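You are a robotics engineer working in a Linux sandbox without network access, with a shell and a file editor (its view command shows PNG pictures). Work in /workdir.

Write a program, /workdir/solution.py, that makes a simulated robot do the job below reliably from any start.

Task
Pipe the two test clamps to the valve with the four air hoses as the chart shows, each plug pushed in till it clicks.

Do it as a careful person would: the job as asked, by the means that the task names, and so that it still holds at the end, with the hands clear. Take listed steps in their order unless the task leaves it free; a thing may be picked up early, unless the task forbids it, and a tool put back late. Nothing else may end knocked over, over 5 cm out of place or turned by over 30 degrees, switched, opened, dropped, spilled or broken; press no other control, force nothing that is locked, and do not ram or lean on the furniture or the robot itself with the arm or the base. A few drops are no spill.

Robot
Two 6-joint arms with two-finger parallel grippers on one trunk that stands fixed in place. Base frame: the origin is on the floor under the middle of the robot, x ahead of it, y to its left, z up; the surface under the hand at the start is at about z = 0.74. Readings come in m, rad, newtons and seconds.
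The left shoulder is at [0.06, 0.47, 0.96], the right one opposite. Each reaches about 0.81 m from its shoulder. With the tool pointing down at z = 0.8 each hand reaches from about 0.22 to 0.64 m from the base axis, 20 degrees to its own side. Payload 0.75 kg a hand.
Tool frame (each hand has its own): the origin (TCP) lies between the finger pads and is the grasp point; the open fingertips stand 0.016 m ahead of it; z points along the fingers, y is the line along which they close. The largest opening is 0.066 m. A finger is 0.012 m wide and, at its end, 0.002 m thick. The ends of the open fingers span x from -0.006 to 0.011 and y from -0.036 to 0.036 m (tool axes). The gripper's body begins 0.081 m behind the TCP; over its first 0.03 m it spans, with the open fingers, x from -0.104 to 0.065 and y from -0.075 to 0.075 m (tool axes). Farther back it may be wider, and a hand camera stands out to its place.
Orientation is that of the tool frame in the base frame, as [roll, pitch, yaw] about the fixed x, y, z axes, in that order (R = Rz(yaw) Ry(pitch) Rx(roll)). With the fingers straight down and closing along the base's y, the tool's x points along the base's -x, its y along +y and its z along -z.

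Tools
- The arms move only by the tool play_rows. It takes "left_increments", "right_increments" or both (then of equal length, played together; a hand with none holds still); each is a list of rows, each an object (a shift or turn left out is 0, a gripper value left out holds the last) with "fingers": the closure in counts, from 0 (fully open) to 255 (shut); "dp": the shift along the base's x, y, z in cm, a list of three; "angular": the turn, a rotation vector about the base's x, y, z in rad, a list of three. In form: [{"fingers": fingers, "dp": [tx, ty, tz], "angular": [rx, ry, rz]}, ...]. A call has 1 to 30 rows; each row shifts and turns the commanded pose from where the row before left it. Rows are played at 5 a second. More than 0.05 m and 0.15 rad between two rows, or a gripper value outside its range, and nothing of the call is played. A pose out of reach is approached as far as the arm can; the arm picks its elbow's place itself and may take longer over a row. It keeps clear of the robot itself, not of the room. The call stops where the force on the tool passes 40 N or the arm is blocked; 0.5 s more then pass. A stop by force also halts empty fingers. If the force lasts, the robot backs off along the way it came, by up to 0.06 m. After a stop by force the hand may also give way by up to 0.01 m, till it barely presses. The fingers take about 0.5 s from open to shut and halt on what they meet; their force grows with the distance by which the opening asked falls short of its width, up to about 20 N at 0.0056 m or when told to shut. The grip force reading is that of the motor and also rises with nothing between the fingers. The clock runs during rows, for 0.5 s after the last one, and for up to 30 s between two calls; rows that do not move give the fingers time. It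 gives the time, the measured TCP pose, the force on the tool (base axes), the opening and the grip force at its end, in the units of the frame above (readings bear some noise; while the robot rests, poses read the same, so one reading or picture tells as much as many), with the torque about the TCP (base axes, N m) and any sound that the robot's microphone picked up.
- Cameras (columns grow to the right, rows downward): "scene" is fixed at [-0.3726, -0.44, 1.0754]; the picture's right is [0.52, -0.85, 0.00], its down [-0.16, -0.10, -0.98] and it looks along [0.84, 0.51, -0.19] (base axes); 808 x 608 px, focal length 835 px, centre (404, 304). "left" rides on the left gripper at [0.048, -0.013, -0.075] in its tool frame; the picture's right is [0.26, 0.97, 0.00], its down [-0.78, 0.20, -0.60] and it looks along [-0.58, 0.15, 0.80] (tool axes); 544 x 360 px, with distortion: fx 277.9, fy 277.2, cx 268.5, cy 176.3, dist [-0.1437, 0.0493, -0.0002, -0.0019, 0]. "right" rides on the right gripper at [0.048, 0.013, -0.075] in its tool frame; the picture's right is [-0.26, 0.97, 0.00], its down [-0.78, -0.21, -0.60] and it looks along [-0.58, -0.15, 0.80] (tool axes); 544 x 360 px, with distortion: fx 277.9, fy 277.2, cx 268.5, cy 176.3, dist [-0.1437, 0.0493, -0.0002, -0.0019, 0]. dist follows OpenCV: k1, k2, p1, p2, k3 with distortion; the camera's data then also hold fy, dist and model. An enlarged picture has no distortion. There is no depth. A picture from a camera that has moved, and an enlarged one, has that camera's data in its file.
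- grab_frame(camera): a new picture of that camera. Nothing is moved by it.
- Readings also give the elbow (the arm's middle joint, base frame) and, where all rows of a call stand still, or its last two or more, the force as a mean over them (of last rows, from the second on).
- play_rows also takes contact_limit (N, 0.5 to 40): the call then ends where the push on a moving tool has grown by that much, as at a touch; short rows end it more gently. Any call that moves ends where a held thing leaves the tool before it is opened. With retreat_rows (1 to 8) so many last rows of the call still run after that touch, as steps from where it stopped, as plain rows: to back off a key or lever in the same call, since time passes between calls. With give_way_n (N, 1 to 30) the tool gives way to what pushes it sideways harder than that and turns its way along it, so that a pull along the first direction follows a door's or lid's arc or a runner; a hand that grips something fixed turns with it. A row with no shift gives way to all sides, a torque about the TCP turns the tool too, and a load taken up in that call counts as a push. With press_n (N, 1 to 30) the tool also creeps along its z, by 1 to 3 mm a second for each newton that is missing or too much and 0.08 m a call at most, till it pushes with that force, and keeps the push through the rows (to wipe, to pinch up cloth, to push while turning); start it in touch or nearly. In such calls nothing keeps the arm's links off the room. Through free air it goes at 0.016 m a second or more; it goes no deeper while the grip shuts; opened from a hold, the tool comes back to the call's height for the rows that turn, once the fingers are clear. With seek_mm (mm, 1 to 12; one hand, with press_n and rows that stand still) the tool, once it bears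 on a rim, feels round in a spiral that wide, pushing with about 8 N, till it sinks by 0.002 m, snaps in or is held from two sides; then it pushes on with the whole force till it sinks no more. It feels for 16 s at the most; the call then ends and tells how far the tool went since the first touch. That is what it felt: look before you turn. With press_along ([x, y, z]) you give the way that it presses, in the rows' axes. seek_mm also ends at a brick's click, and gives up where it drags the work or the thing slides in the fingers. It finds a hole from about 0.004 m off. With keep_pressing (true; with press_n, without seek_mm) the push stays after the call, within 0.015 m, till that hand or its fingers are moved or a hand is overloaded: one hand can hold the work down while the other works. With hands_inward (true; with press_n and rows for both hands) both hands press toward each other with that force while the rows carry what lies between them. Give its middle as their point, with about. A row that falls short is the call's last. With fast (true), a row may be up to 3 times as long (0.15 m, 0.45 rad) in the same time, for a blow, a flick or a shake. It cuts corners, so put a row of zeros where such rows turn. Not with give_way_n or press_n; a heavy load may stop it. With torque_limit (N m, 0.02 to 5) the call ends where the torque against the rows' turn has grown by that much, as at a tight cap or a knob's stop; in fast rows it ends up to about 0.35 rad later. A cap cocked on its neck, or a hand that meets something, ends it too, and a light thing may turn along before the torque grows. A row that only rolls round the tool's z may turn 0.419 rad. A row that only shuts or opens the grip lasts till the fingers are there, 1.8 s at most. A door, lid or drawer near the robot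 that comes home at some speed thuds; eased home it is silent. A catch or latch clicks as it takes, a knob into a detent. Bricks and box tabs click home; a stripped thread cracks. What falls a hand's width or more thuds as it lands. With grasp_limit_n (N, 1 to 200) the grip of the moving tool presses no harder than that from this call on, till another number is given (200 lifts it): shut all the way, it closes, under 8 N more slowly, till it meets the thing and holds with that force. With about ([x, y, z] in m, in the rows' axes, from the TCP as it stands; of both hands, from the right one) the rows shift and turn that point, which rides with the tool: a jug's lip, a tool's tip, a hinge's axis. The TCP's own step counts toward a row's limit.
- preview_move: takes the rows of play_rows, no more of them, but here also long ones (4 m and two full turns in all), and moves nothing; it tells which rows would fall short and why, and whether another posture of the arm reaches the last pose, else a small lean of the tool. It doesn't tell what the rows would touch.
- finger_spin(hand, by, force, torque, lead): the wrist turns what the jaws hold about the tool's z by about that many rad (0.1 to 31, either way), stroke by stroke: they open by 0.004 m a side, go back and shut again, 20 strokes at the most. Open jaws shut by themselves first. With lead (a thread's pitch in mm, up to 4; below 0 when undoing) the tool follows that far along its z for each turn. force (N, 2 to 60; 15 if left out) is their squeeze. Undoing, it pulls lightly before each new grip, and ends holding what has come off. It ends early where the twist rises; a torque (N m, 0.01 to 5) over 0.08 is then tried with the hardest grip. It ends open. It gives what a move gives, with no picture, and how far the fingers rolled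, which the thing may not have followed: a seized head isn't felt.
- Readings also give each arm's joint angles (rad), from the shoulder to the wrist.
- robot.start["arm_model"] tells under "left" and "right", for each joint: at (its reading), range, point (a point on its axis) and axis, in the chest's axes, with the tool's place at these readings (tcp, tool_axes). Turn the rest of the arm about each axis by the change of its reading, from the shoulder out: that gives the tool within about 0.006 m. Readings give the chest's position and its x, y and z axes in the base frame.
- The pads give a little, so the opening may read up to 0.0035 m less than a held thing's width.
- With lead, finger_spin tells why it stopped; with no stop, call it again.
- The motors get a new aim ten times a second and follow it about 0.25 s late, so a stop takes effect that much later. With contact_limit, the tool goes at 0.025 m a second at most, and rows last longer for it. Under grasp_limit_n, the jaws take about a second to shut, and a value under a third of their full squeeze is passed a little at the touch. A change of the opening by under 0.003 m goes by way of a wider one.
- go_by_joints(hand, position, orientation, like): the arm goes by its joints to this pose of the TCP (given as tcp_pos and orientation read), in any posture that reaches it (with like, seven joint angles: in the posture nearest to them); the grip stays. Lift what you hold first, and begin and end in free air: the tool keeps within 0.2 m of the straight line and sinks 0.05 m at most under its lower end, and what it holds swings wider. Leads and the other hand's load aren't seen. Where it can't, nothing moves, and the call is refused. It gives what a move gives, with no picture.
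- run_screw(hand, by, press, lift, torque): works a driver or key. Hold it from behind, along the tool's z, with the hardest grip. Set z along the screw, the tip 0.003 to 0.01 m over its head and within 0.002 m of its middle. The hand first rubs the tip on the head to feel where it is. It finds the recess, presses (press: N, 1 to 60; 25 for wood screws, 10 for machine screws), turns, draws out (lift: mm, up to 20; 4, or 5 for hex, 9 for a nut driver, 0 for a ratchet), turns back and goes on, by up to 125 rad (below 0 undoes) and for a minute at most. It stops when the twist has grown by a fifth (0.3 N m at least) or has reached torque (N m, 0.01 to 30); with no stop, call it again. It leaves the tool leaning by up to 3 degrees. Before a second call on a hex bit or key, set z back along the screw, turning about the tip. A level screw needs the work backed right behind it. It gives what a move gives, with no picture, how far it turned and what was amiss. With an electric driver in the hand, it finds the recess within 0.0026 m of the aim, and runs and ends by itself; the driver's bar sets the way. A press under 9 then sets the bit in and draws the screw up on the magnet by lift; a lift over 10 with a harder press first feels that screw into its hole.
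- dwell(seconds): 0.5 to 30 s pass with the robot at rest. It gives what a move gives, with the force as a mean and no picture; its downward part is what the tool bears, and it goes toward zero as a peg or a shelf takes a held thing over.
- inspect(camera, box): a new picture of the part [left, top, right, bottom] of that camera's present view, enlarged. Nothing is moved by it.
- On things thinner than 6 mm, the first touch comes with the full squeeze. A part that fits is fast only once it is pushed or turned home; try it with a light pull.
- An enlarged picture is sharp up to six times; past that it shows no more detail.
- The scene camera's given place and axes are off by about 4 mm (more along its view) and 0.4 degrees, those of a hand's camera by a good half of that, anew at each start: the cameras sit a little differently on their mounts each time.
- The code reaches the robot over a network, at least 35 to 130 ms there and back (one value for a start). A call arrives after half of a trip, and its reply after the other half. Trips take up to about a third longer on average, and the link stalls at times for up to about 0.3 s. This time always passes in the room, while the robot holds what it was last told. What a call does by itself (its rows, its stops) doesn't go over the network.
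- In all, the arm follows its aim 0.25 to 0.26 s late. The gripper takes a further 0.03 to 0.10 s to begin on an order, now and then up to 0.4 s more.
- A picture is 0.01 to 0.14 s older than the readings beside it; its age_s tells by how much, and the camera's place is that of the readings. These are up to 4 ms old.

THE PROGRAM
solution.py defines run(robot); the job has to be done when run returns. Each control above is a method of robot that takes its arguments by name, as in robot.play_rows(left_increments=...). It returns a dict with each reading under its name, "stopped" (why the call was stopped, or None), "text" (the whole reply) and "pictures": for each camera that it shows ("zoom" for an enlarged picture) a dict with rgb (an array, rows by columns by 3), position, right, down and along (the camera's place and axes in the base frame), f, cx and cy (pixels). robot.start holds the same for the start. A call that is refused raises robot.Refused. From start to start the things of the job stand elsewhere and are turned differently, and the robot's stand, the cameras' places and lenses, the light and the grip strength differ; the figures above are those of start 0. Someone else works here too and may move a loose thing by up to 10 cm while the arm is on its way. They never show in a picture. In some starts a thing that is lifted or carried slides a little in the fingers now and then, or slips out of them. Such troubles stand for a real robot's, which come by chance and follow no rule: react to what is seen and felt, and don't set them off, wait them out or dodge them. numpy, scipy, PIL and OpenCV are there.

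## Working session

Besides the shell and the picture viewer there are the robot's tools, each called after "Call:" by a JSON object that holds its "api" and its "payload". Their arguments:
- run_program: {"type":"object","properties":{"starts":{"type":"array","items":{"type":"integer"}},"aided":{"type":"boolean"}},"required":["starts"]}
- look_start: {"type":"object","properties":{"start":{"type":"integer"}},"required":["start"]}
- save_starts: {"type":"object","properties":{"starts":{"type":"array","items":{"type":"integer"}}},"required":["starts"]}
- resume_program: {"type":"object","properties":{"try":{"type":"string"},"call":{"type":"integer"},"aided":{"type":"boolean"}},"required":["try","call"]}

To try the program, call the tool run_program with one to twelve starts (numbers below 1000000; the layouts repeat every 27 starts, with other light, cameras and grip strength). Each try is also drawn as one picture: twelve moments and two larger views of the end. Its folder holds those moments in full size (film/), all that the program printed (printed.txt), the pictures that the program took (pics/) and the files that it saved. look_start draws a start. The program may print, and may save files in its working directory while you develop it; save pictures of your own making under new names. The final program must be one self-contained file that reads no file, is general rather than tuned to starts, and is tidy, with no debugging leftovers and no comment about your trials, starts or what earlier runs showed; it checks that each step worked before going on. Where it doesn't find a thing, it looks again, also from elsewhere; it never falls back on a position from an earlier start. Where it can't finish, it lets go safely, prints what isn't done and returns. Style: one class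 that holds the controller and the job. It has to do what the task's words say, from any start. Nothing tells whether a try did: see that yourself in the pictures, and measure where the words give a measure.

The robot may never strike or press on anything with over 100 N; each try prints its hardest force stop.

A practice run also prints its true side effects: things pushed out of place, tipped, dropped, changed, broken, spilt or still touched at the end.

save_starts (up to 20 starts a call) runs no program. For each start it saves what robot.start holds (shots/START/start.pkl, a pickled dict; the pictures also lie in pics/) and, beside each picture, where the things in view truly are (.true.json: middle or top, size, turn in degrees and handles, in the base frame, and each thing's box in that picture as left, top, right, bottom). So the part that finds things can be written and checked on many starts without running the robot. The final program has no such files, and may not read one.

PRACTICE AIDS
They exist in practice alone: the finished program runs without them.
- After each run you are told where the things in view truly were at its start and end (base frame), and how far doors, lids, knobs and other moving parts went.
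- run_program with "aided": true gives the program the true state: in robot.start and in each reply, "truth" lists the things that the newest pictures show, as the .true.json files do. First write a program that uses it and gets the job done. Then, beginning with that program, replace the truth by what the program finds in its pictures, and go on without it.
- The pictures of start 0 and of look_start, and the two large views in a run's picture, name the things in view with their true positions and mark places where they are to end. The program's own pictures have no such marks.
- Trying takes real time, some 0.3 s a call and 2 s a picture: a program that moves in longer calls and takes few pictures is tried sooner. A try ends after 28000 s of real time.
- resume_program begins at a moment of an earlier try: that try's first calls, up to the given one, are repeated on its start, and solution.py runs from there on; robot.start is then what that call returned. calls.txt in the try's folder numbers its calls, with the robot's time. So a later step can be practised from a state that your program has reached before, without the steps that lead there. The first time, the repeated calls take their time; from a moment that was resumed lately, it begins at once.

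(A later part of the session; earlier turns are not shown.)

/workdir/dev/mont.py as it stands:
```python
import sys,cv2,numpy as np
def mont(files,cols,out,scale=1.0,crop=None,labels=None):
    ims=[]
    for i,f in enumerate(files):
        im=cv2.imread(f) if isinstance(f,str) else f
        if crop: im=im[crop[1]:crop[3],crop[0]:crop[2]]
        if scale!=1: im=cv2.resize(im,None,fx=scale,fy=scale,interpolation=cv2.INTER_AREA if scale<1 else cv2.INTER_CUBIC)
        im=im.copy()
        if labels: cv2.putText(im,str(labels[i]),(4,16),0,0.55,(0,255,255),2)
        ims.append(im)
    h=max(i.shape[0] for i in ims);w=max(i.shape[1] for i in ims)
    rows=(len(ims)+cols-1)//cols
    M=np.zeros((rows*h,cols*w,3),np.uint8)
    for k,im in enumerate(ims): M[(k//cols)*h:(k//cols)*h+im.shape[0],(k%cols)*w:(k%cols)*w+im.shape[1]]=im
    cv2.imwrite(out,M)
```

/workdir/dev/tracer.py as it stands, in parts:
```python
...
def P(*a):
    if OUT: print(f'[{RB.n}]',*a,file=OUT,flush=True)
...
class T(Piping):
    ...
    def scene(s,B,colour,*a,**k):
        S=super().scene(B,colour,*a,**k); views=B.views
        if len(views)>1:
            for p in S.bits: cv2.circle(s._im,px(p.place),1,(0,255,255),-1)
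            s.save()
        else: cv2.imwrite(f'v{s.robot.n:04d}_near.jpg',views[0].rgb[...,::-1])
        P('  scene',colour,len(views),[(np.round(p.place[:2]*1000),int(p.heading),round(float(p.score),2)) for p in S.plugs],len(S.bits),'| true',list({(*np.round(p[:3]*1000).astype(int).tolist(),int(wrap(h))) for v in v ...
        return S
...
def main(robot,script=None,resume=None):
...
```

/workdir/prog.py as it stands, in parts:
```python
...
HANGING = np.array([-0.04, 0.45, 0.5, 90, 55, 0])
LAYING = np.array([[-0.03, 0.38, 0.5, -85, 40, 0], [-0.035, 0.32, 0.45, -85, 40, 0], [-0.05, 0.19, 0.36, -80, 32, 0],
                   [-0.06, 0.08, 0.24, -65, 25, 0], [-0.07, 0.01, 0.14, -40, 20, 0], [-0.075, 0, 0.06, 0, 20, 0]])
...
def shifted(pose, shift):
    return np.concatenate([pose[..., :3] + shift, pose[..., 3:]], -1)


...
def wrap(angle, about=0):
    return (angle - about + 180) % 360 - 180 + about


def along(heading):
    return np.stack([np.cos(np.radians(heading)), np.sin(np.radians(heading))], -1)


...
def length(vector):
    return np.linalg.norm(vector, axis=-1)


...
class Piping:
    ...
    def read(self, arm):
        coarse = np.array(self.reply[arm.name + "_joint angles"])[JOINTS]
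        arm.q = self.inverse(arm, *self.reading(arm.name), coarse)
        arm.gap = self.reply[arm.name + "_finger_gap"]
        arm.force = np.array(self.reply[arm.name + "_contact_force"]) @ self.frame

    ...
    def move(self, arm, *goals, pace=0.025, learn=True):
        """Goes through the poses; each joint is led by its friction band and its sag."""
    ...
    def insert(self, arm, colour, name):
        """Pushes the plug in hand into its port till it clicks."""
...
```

View /workdir/tmp/p1.png

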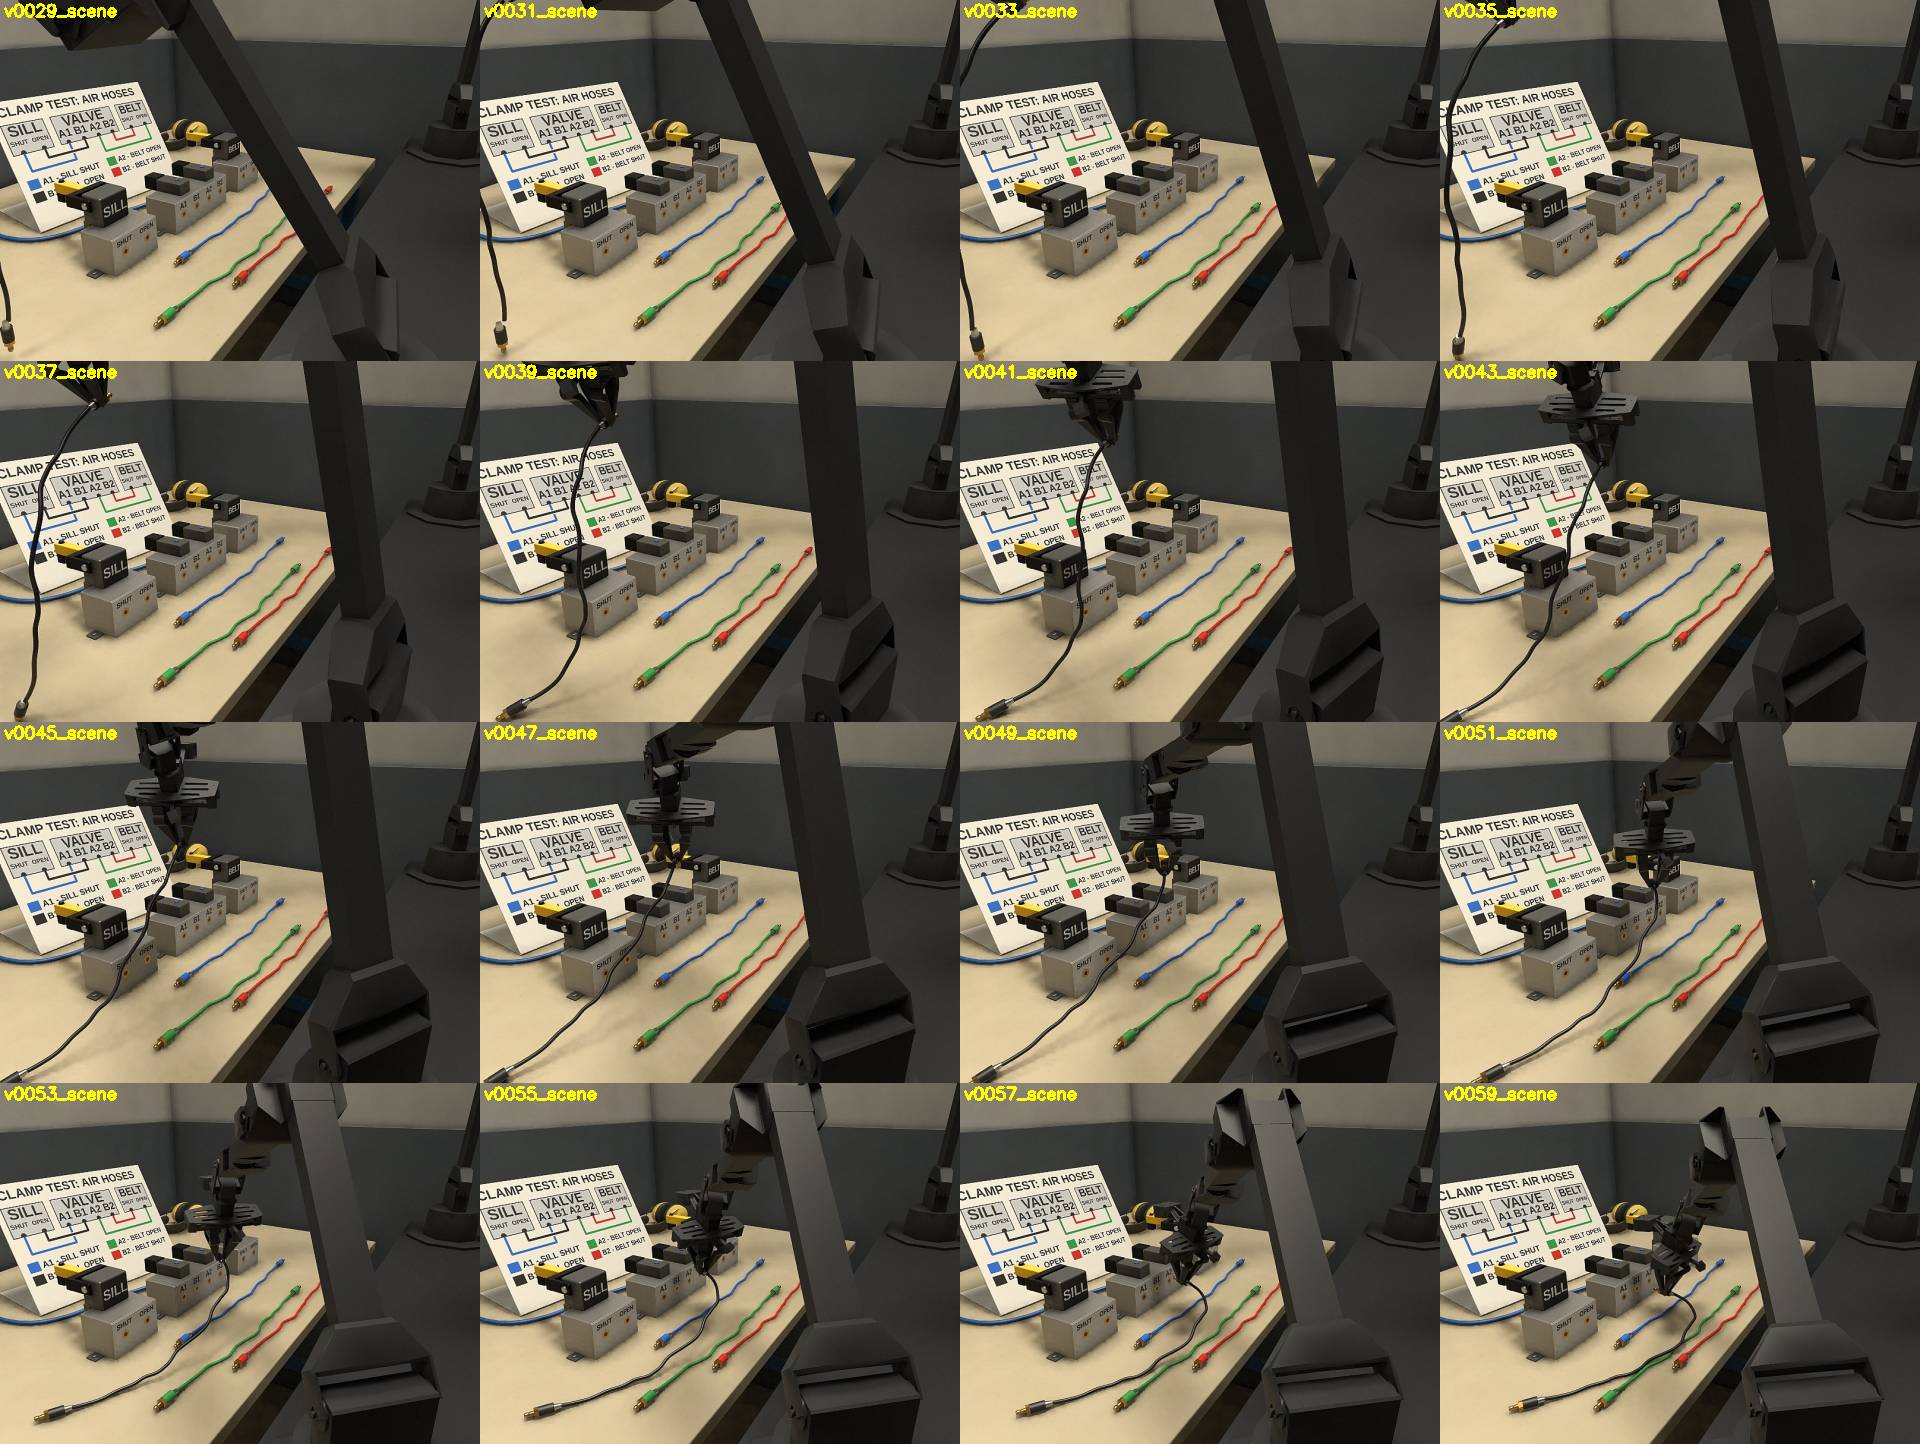

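```bash
cd /workdir && cat > dev/laytest.py <<'EOF'
import sys; sys.path[:0]=['/workdir','/workdir/dev']
import tracer, pickle
from tracer import *
def tail(C,arm,colour):
    p=C.pose(arm); ts=[((np.array(t['centre'])-C.origin)@C.frame,t) for t in C.reply.get('truth') or [] if t['name']==colour+' hose plug']
    return [(*np.round(c*1000).astype(int).tolist(),int(wrap(t['yaw']+90))) for c,t in ts if length(c-p[:3])>0.04]
def slow(C,arm,*goals,k=3):
    a=C.pose(arm); pts=[]
    for g in goals:
        n=int(max(length(g[:3]-a[:3])/.02,abs(g[3:]-a[3:]).max()/7)*k)+1; pts+=list(np.linspace(a,g,n+1)[1:]); a=g
    C.move(arm,*pts)
def make(side,colour,yp,variants,reps):
  def script(C):
    C.reply=C.robot.start
    for a in C.arms: C.read(a); a.aim=a.q+a.sag
    arm=C.arms[side<0]; M=lambda L: shifted(np.array(L,float),[0,yp,0])*arm.mirror; L=M(LAYING); C.tail(colour,arm)
    for i in range(reps):
        for name,f in variants.items():
            log=[]; f(C,arm,L,M,lambda: log.append(tail(C,arm,colour)))
            P(name,*log,'=>',C.tail(colour,arm))
            pose=C.pose(arm)
            C.move(arm,np.r_[pose[:2]-.1*along(pose[3]),.3,pose[3],45,0],HANGING*arm.mirror,pace=.03); C.move(arm,L[0],pace=.02); C.robot.dwell(seconds=3)
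  return script
EOF
cat > solution.py <<'EOF'
import sys; sys.path[:0]=['/workdir','/workdir/dev']
from laytest import *
def v0(C,arm,L,M,log): C.move(arm,*L[1:],pace=.02); log()
def v1(C,arm,L,M,log): C.move(arm,*L[1:3],pace=.02); log(); slow(C,arm,*L[3:]); log()
def v2(C,arm,L,M,log):
    C.move(arm,*M([[-.035,.32,.45,-88,40,0],[-.045,.19,.36,-88,32,0],[-.055,.08,.24,-88,25,0],[-.065,.01,.14,-88,20,0],[-.075,0,.06,-80,20,0]]),pace=.02); log(); slow(C,arm,L[-1]); log()
def run(robot): tracer.main(robot,make(1,'black',.025,dict(v0=v0,v1=v1,v2=v2),4),resume=('035_start2',28))
EOF
```

```text
(no output)
```

Call:
{"api": "resume_program", "payload": {"try": "035_start2", "call": 53, "aided": true}}

```text
start 2: the program ran to its end; ended at 446 s after 89 calls; force stops 0; side effects: rig black a is still touched; picture: runs/037_start2/film.png
truly, at the start (base frame, m): blue air hose middle [0.46, -0.048, 0.743]; blue hose plug middle [0.462, 0.19, 0.747], turned 1.0 degrees; blue hose plug middle [0.468, -0.286, 0.747], turned -179.0 degrees; black air hose middle [0.403, -0.021, 0.743]; black hose plug middle [0.416, 0.217, 0.747], turned -2.0 degrees; black hose plug middle [0.403, -0.259, 0.747], turned 178.0 degrees; green air hose middle [0.365, 0.105, 0.743]; green hose plug middle [0.382, 0.342, 0.747], turned -3.0 degrees; green hose plug middle [0.359, -0.133, 0.747], turned 177.0 degrees; red air hose middle [0.322, -0.042, 0.743]; red hose plug middle [0.331, 0.196, 0.747], turned -1.0 degrees; red hose plug middle [0.324, -0.28, 0.747], turned 179.0 degrees
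truly, at the end (base frame, m): blue air hose middle [0.46, -0.048, 0.743]; blue hose plug middle [0.462, 0.19, 0.747], turned 1.0 degrees; blue hose plug middle [0.468, -0.286, 0.747], turned -179.0 degrees; black air hose middle [0.484, 0.494, 1.016]; black hose plug middle [0.495, 0.412, 1.219], turned -170.0 degrees; black hose plug middle [0.478, 0.502, 0.779], turned 10.0 degrees; green air hose middle [0.361, 0.105, 0.743]; green hose plug middle [0.372, 0.343, 0.748], turned -3.0 degrees; green hose plug middle [0.359, -0.134, 0.748], turned 177.0 degrees; red air hose middle [0.322, -0.042, 0.743]; red hose plug middle [0.331, 0.196, 0.747], turned -1.0 degrees; red hose plug middle [0.324, -0.28, 0.747], turned 179.0 degrees
fitted 0
```

```bash
cd /workdir && cut -c1-200 runs/037_start2/out.txt
```

```text
[32] v0 [(-75, 427, 7, 67)] => [(-75, 426, 7, 67, 90)]
[40] v1 [(-51, 493, 10, 77)] [(-80, 420, 7, 66)] => [(-80, 420, 7, 66, 90)]
[48] v2 [(-34, 492, 7, 83)] [(-72, 414, 7, 63)] => [(-72, 414, 7, 63, 90)]
[54] v0 [(-83, 419, 7, 67)] => [(-83, 419, 7, 67, 90)]
[62] v1 [(-44, 479, 8, 74)] [(-76, 417, 7, 64)] => [(-76, 417, 7, 64, 90)]
[70] v2 [(-28, 494, 7, 82)] [(-69, 411, 7, 61)] => [(-69, 411, 7, 61, 90)]
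[76] v0 [(-73, 414, 7, 63)] => [(-73, 414, 7, 63, 90)]
[84] v1 [(-73, 480, 11, 95)] [(-94, 426, 7, 71)] => [(-94, 426, 7, 71, 90)]
[92] v2 [(-79, 497, 7, 91)] [(-100, 426, 7, 73)] => [(-101, 426, 7, 73, 90)]
[98] v0 [(-82, 422, 7, 65)] => [(-82, 422, 7, 65, 90)]
[106] v1 [(-47, 488, 8, 78)] [(-78, 417, 7, 63)] => [(-78, 417, 7, 63, 90)]
[114] v2 [(-46, 497, 7, 86)] [(-79, 416, 7, 64)] => [(-79, 416, 7, 64, 90)]
[117] END fitted 0 t 442.3 real 696
```

```bash
cd /workdir && cat > solution.py <<'EOF'
import sys; sys.path[:0]=['/workdir','/workdir/dev']
from laytest import *
def script(C):
    C.reply=C.robot.start
    for a in C.arms: C.read(a); a.aim=a.q+a.sag
    arm=C.arms[1] if C.pose(C.arms[1])[3]>0 else C.arms[0]; colour='black' if arm.side>0 else 'red'
    L=shifted(LAYING,[0,.025 if arm.side>0 else .075,0])*arm.mirror
    C.move(arm,*L[1:],pace=.02); P(C.tail(colour,arm),C.reply['time'],arm.gap)
import os
def run(robot): tracer.main(robot,script,resume=('035_start2' if robot.start['time']>90.5 else '035_start7',28 if robot.start['time']>90.5 else int(sorted(f for f in os.listdir('/workdir/runs/035_start7') if f.startswith('snap') and len(f)==10)[0][4:6])))
EOF
```

```text
(no output)
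```

Call:
{"api": "resume_program", "payload": {"try": "035_start2", "call": 53, "aided": true}}

```text
start 2: the program ran to its end; ended at 99 s after 3 calls; force stops 0; side effects: rig black a is still touched; picture: runs/038_start2/film.png
truly, at the start (base frame, m): blue air hose middle [0.46, -0.048, 0.743]; blue hose plug middle [0.462, 0.19, 0.747], turned 1.0 degrees; blue hose plug middle [0.468, -0.286, 0.747], turned -179.0 degrees; black air hose middle [0.403, -0.021, 0.743]; black hose plug middle [0.416, 0.217, 0.747], turned -2.0 degrees; black hose plug middle [0.403, -0.259, 0.747], turned 178.0 degrees; green air hose middle [0.365, 0.105, 0.743]; green hose plug middle [0.382, 0.342, 0.747], turned -3.0 degrees; green hose plug middle [0.359, -0.133, 0.747], turned 177.0 degrees; red air hose middle [0.322, -0.042, 0.743]; red hose plug middle [0.331, 0.196, 0.747], turned -1.0 degrees; red hose plug middle [0.324, -0.28, 0.747], turned 179.0 degrees
truly, at the end (base frame, m): blue air hose middle [0.46, -0.048, 0.743]; blue hose plug middle [0.462, 0.19, 0.747], turned 1.0 degrees; blue hose plug middle [0.468, -0.286, 0.747], turned -179.0 degrees; black air hose middle [0.277, 0.035, 0.675]; black hose plug middle [0.451, 0.042, 0.777], turned -91.0 degrees; black hose plug middle [0.218, -0.031, 0.475], turned 104.0 degrees; green air hose middle [0.365, 0.105, 0.743]; green hose plug middle [0.382, 0.342, 0.747], turned -3.0 degrees; green hose plug middle [0.359, -0.133, 0.747], turned 177.0 degrees; red air hose middle [0.322, -0.042, 0.743]; red hose plug middle [0.331, 0.196, 0.747], turned -1.0 degrees; red hose plug middle [0.324, -0.28, 0.747], turned 179.0 degrees; hose chart middle [0.858, 0.031, 0.873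], turned -98.0 degrees
fitted 0
```

Call:
{"api": "resume_program", "payload": {"try": "035_start7", "call": 54, "aided": true}}

```text
start 7: the program ran to its end; ended at 99 s after 3 calls; force stops 0; side effects: rig red b is still touched; picture: runs/039_start7/film.png
truly, at the start (base frame, m): blue air hose middle [0.5, 0.005, 0.745]; blue hose plug middle [0.462, 0.24, 0.747], turned 14.0 degrees; blue hose plug middle [0.525, -0.232, 0.747], turned -180.0 degrees; black air hose middle [0.468, -0.044, 0.743]; black hose plug middle [0.533, 0.183, 0.747], turned -16.0 degrees; black hose plug middle [0.44, -0.279, 0.747], turned 176.0 degrees; green air hose middle [0.449, 0.12, 0.745]; green hose plug middle [0.45, 0.356, 0.747], turned 0.0 degrees; green hose plug middle [0.499, -0.109, 0.748], turned -160.0 degrees; red air hose middle [0.345, -0.097, 0.743]; red hose plug middle [0.391, 0.137, 0.747], turned -10.0 degrees; red hose plug middle [0.31, -0.332, 0.747], turned 170.0 degrees
truly, at the end (base frame, m): blue air hose middle [0.5, 0.005, 0.745]; blue hose plug middle [0.462, 0.24, 0.747], turned 14.0 degrees; blue hose plug middle [0.525, -0.232, 0.747], turned -180.0 degrees; black air hose middle [0.468, -0.044, 0.743]; black hose plug middle [0.533, 0.183, 0.747], turned -16.0 degrees; black hose plug middle [0.44, -0.279, 0.748], turned 176.0 degrees; green air hose middle [0.449, 0.12, 0.745]; green hose plug middle [0.45, 0.356, 0.747], turned 0.0 degrees; green hose plug middle [0.499, -0.109, 0.748], turned -160.0 degrees; red air hose middle [0.392, -0.188, 0.751]; red hose plug middle [0.471, -0.402, 0.748], turned -148.0 degrees; red hose plug middle [0.458, -0.021, 0.774], turned -89.0 degrees; hose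 chart middle [0.888, 0.091, 0.873], turned -94.0 degrees
fitted 0
```

```bash
cd /workdir && cut -c1-200 runs/038*/out.txt runs/039*/out.txt
```

```text
[31] [] 98.9 0.0135
[31] END fitted 0 t 98.9 real 20
[33] [(-56, -456, 8, -58, 90)] 98.5 0.0134
[33] END fitted 0 t 98.5 real 21
```

```bash
cd /workdir && cat > solution.py <<'EOF'
import sys; sys.path[:0]=['/workdir','/workdir/dev']
from laytest import *
def script(C):
    C.reply=C.robot.start
    for a in C.arms: C.read(a); a.aim=a.q+a.sag
    arm=C.arms[0]; colour='black'
    L=shifted(LAYING,[0,.025,0])*arm.mirror
    C.move(arm,*L[1:4],pace=.02)
    for i in range(4): P(C.pose(arm)*MM,C.tail(colour,arm),C.reply['time'],arm.gap)
    for p in np.linspace(L[3],L[4],4)[1:]: C.move(arm,p,pace=.02); P(C.pose(arm)*MM,C.tail(colour,arm),C.reply['time'],arm.gap)
    C.move(arm,L[5],pace=.02); P(C.pose(arm)*MM,C.tail(colour,arm),C.reply['time'],arm.gap)
def run(robot): tracer.main(robot,script,resume=('035_start2',28))
EOF
```

```text
(no output)
```

Call:
{"api": "resume_program", "payload": {"try": "035_start2", "call": 53, "aided": true}}

```text
start 2: the program ran to its end; ended at 102 s after 13 calls; force stops 0; side effects: rig black a is still touched; picture: runs/040_start2/film.png
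truly, at the start (base frame, m): blue air hose middle [0.46, -0.048, 0.743]; blue hose plug middle [0.462, 0.19, 0.747], turned 1.0 degrees; blue hose plug middle [0.468, -0.286, 0.747], turned -179.0 degrees; black air hose middle [0.403, -0.021, 0.743]; black hose plug middle [0.416, 0.217, 0.747], turned -2.0 degrees; black hose plug middle [0.403, -0.259, 0.747], turned 178.0 degrees; green air hose middle [0.365, 0.105, 0.743]; green hose plug middle [0.382, 0.342, 0.747], turned -3.0 degrees; green hose plug middle [0.359, -0.133, 0.747], turned 177.0 degrees; red air hose middle [0.322, -0.042, 0.743]; red hose plug middle [0.331, 0.196, 0.747], turned -1.0 degrees; red hose plug middle [0.324, -0.28, 0.747], turned 179.0 degrees
truly, at the end (base frame, m): blue air hose middle [0.46, -0.048, 0.743]; blue hose plug middle [0.462, 0.19, 0.747], turned 1.0 degrees; blue hose plug middle [0.468, -0.286, 0.747], turned -179.0 degrees; black air hose middle [0.393, 0.202, 0.755]; black hose plug middle [0.462, 0.035, 0.787], turned -90.0 degrees; black hose plug middle [0.459, 0.421, 0.748], turned -28.0 degrees; green air hose middle [0.365, 0.105, 0.743]; green hose plug middle [0.382, 0.342, 0.747], turned -3.0 degrees; green hose plug middle [0.359, -0.133, 0.747], turned 177.0 degrees; red air hose middle [0.322, -0.042, 0.743]; red hose plug middle [0.331, 0.196, 0.747], turned -1.0 degrees; red hose plug middle [0.324, -0.28, 0.747], turned 179.0 degrees; hose chart middle [0.858, 0.031, 0.873], turned -98.0 degrees
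fitted 0
```

```bash
cd /workdir && cut -c1-200 runs/040*/out.txt; ls runs/038_start2/film; python3 - <<'EOF'
import cv2,sys,glob
sys.path.insert(0,'/workdir/dev')
from mont import mont
fs=sorted(glob.glob('/workdir/runs/038_start2/film/*'))
mont([cv2.resize(cv2.imread(f),(400,300)) for f in fs[:12]],4,'/workdir/tmp/p1.png',1,None,[f.split('/')[-1] for f in fs[:12]])
EOF
```

```text
[30] [-68.4 109.  226.9 -66.3  22.7  -0.4] [(-34, 506, 7, 74, 84)] 95.5 0.0135
[31] [-68.4 109.  226.9 -66.3  22.7  -0.4] [(-34, 505, 7, 73, 84)] 95.5 0.0135
[32] [-68.4 109.  226.9 -66.3  22.7  -0.4] [(-34, 505, 7, 73, 84)] 95.5 0.0135
[33] [-68.4 109.  226.9 -66.3  22.7  -0.4] [(-34, 505, 7, 73, 84)] 95.5 0.0135
[35] [-68.2  81.9 202.7 -57.3  22.6  -0.2] [(-39, 487, 7, 72, 85)] 97.2 0.0135
[37] [-69.9  59.8 169.3 -48.7  21.2  -0.4] [(-35, 468, 7, 68, 85)] 98.4 0.0135
[39] [-70.3  35.1 138.6 -40.4  19.8  -0.2] [(-46, 445, 7, 63, 90)] 99.6 0.0135
[41] [-76.1  24.7  56.6  -0.6  19.4  -0.5] [(-64, 409, 7, 62, 90)] 101.6 0.0135
[41] END fitted 0 t 101.6 real 34
00_87s.png
01_87s.png
02_97s.png
03_97s.png
04_97s.png
05_97s.png
06_99s.png
07_99s.png
08_99s.png
09_99s.png
10_99s.png
11_99s.png
```

```bash
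cd /workdir && cat > solution.py <<'EOF'
import sys; sys.path[:0]=['/workdir','/workdir/dev']
from laytest import *
def script(C):
    C.reply=C.robot.start
    for a in C.arms: C.read(a); a.aim=a.q+a.sag
    arm=C.arms[0]; colour='black'
    L=shifted(LAYING,[0,.025,0])*arm.mirror
    send=C.send
    def cut(arm,rows):
        send(arm,rows[:27])
        for i in range(3):
            P(C.pose(arm)*MM,C.tail(colour,arm),C.reply['time'],arm.gap)
        raise SystemExit
    C.send=cut
    C.move(arm,*L[1:],pace=.02)
def run(robot): tracer.main(robot,script,resume=('035_start2',28))
EOF
```

```text
(no output)
```

Call:
{"api": "resume_program", "payload": {"try": "035_start2", "call": 53, "aided": true}}

```text
start 2: the program ran to its end; ended at 97 s after 4 calls; force stops 0; side effects: rig black a is still touched; picture: runs/041_start2/film.png
truly, at the start (base frame, m): blue air hose middle [0.46, -0.048, 0.743]; blue hose plug middle [0.462, 0.19, 0.747], turned 1.0 degrees; blue hose plug middle [0.468, -0.286, 0.747], turned -179.0 degrees; black air hose middle [0.403, -0.021, 0.743]; black hose plug middle [0.416, 0.217, 0.747], turned -2.0 degrees; black hose plug middle [0.403, -0.259, 0.747], turned 178.0 degrees; green air hose middle [0.365, 0.105, 0.743]; green hose plug middle [0.382, 0.342, 0.747], turned -3.0 degrees; green hose plug middle [0.359, -0.133, 0.747], turned 177.0 degrees; red air hose middle [0.322, -0.042, 0.743]; red hose plug middle [0.331, 0.196, 0.747], turned -1.0 degrees; red hose plug middle [0.324, -0.28, 0.747], turned 179.0 degrees
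truly, at the end (base frame, m): blue air hose middle [0.46, -0.048, 0.743]; blue hose plug middle [0.462, 0.19, 0.747], turned 1.0 degrees; blue hose plug middle [0.468, -0.286, 0.747], turned -179.0 degrees; black air hose middle [0.382, 0.268, 0.809]; black hose plug middle [0.458, 0.059, 0.871], turned -134.0 degrees; green air hose middle [0.365, 0.105, 0.743]; green hose plug middle [0.382, 0.342, 0.747], turned -3.0 degrees; green hose plug middle [0.359, -0.133, 0.747], turned 177.0 degrees; red air hose middle [0.322, -0.042, 0.743]; red hose plug middle [0.331, 0.196, 0.747], turned -1.0 degrees; red hose plug middle [0.324, -0.28, 0.747], turned 179.0 degrees; hose chart middle [0.858, 0.031, 0.873], turned -98.0 degrees
/dev/tracer.py", line 137, in main
    script(C) if script else C.work()
    ~~~~~~^^^
  File "solution.py", line 15, in script
    C.move(arm,*L[1:],pace=.02)
    ~~~~~~^^^^^^^^^^^^^^^^^^^^^
  File "/workdir/prog.py", line 402, in move
    self.aim(arm, aims)
    ~~~~~~~~^^^^^^^^^^^
  File "/workdir/dev/tracer.py", line 80, in aim
    super().aim(arm,aims,*a,**k)
    ~~~~~~~~~~~^^^^^^^^^^^^^^^^^
  File "/workdir/prog.py", line 386, in aim
    self.send(arm, rows[first:first + 30])
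    ~~~~~~~~~^^^^^^^^^^^^^^^^^^^^^^^^^^^^^
  File "solution.py", line 13, in cut
    raise SystemExit
SystemExit
```

```bash
cd /workdir && cut -c1-200 runs/041*/out.txt | head -3; python3 - <<'EOF'
import cv2,sys,glob
sys.path.insert(0,'/workdir/dev')
from mont import mont
fs=sorted(glob.glob('/workdir/runs/041_start2/v*scene.jpg'))+['/workdir/runs/038_start2/film/02_97s.png']
mont([cv2.resize(cv2.imread(f),(480,360)) for f in fs],4,'/workdir/tmp/p1.png',1,None,[f.split('/')[-1] for f in fs])
EOF
```

```text
[30] [-79.4  51.3 141.1 -44.9  18.4   0.3] [(-67, 485, 8, 81, 77)] 96.8 0.0135
[31] [-79.4  51.3 141.1 -44.9  18.4   0.3] [(-104, 489, 8, 87, 77)] 96.8 0.0135
[32] [-79.4  51.3 141.1 -44.9  18.4   0.3] [] 96.8 0.0135
```

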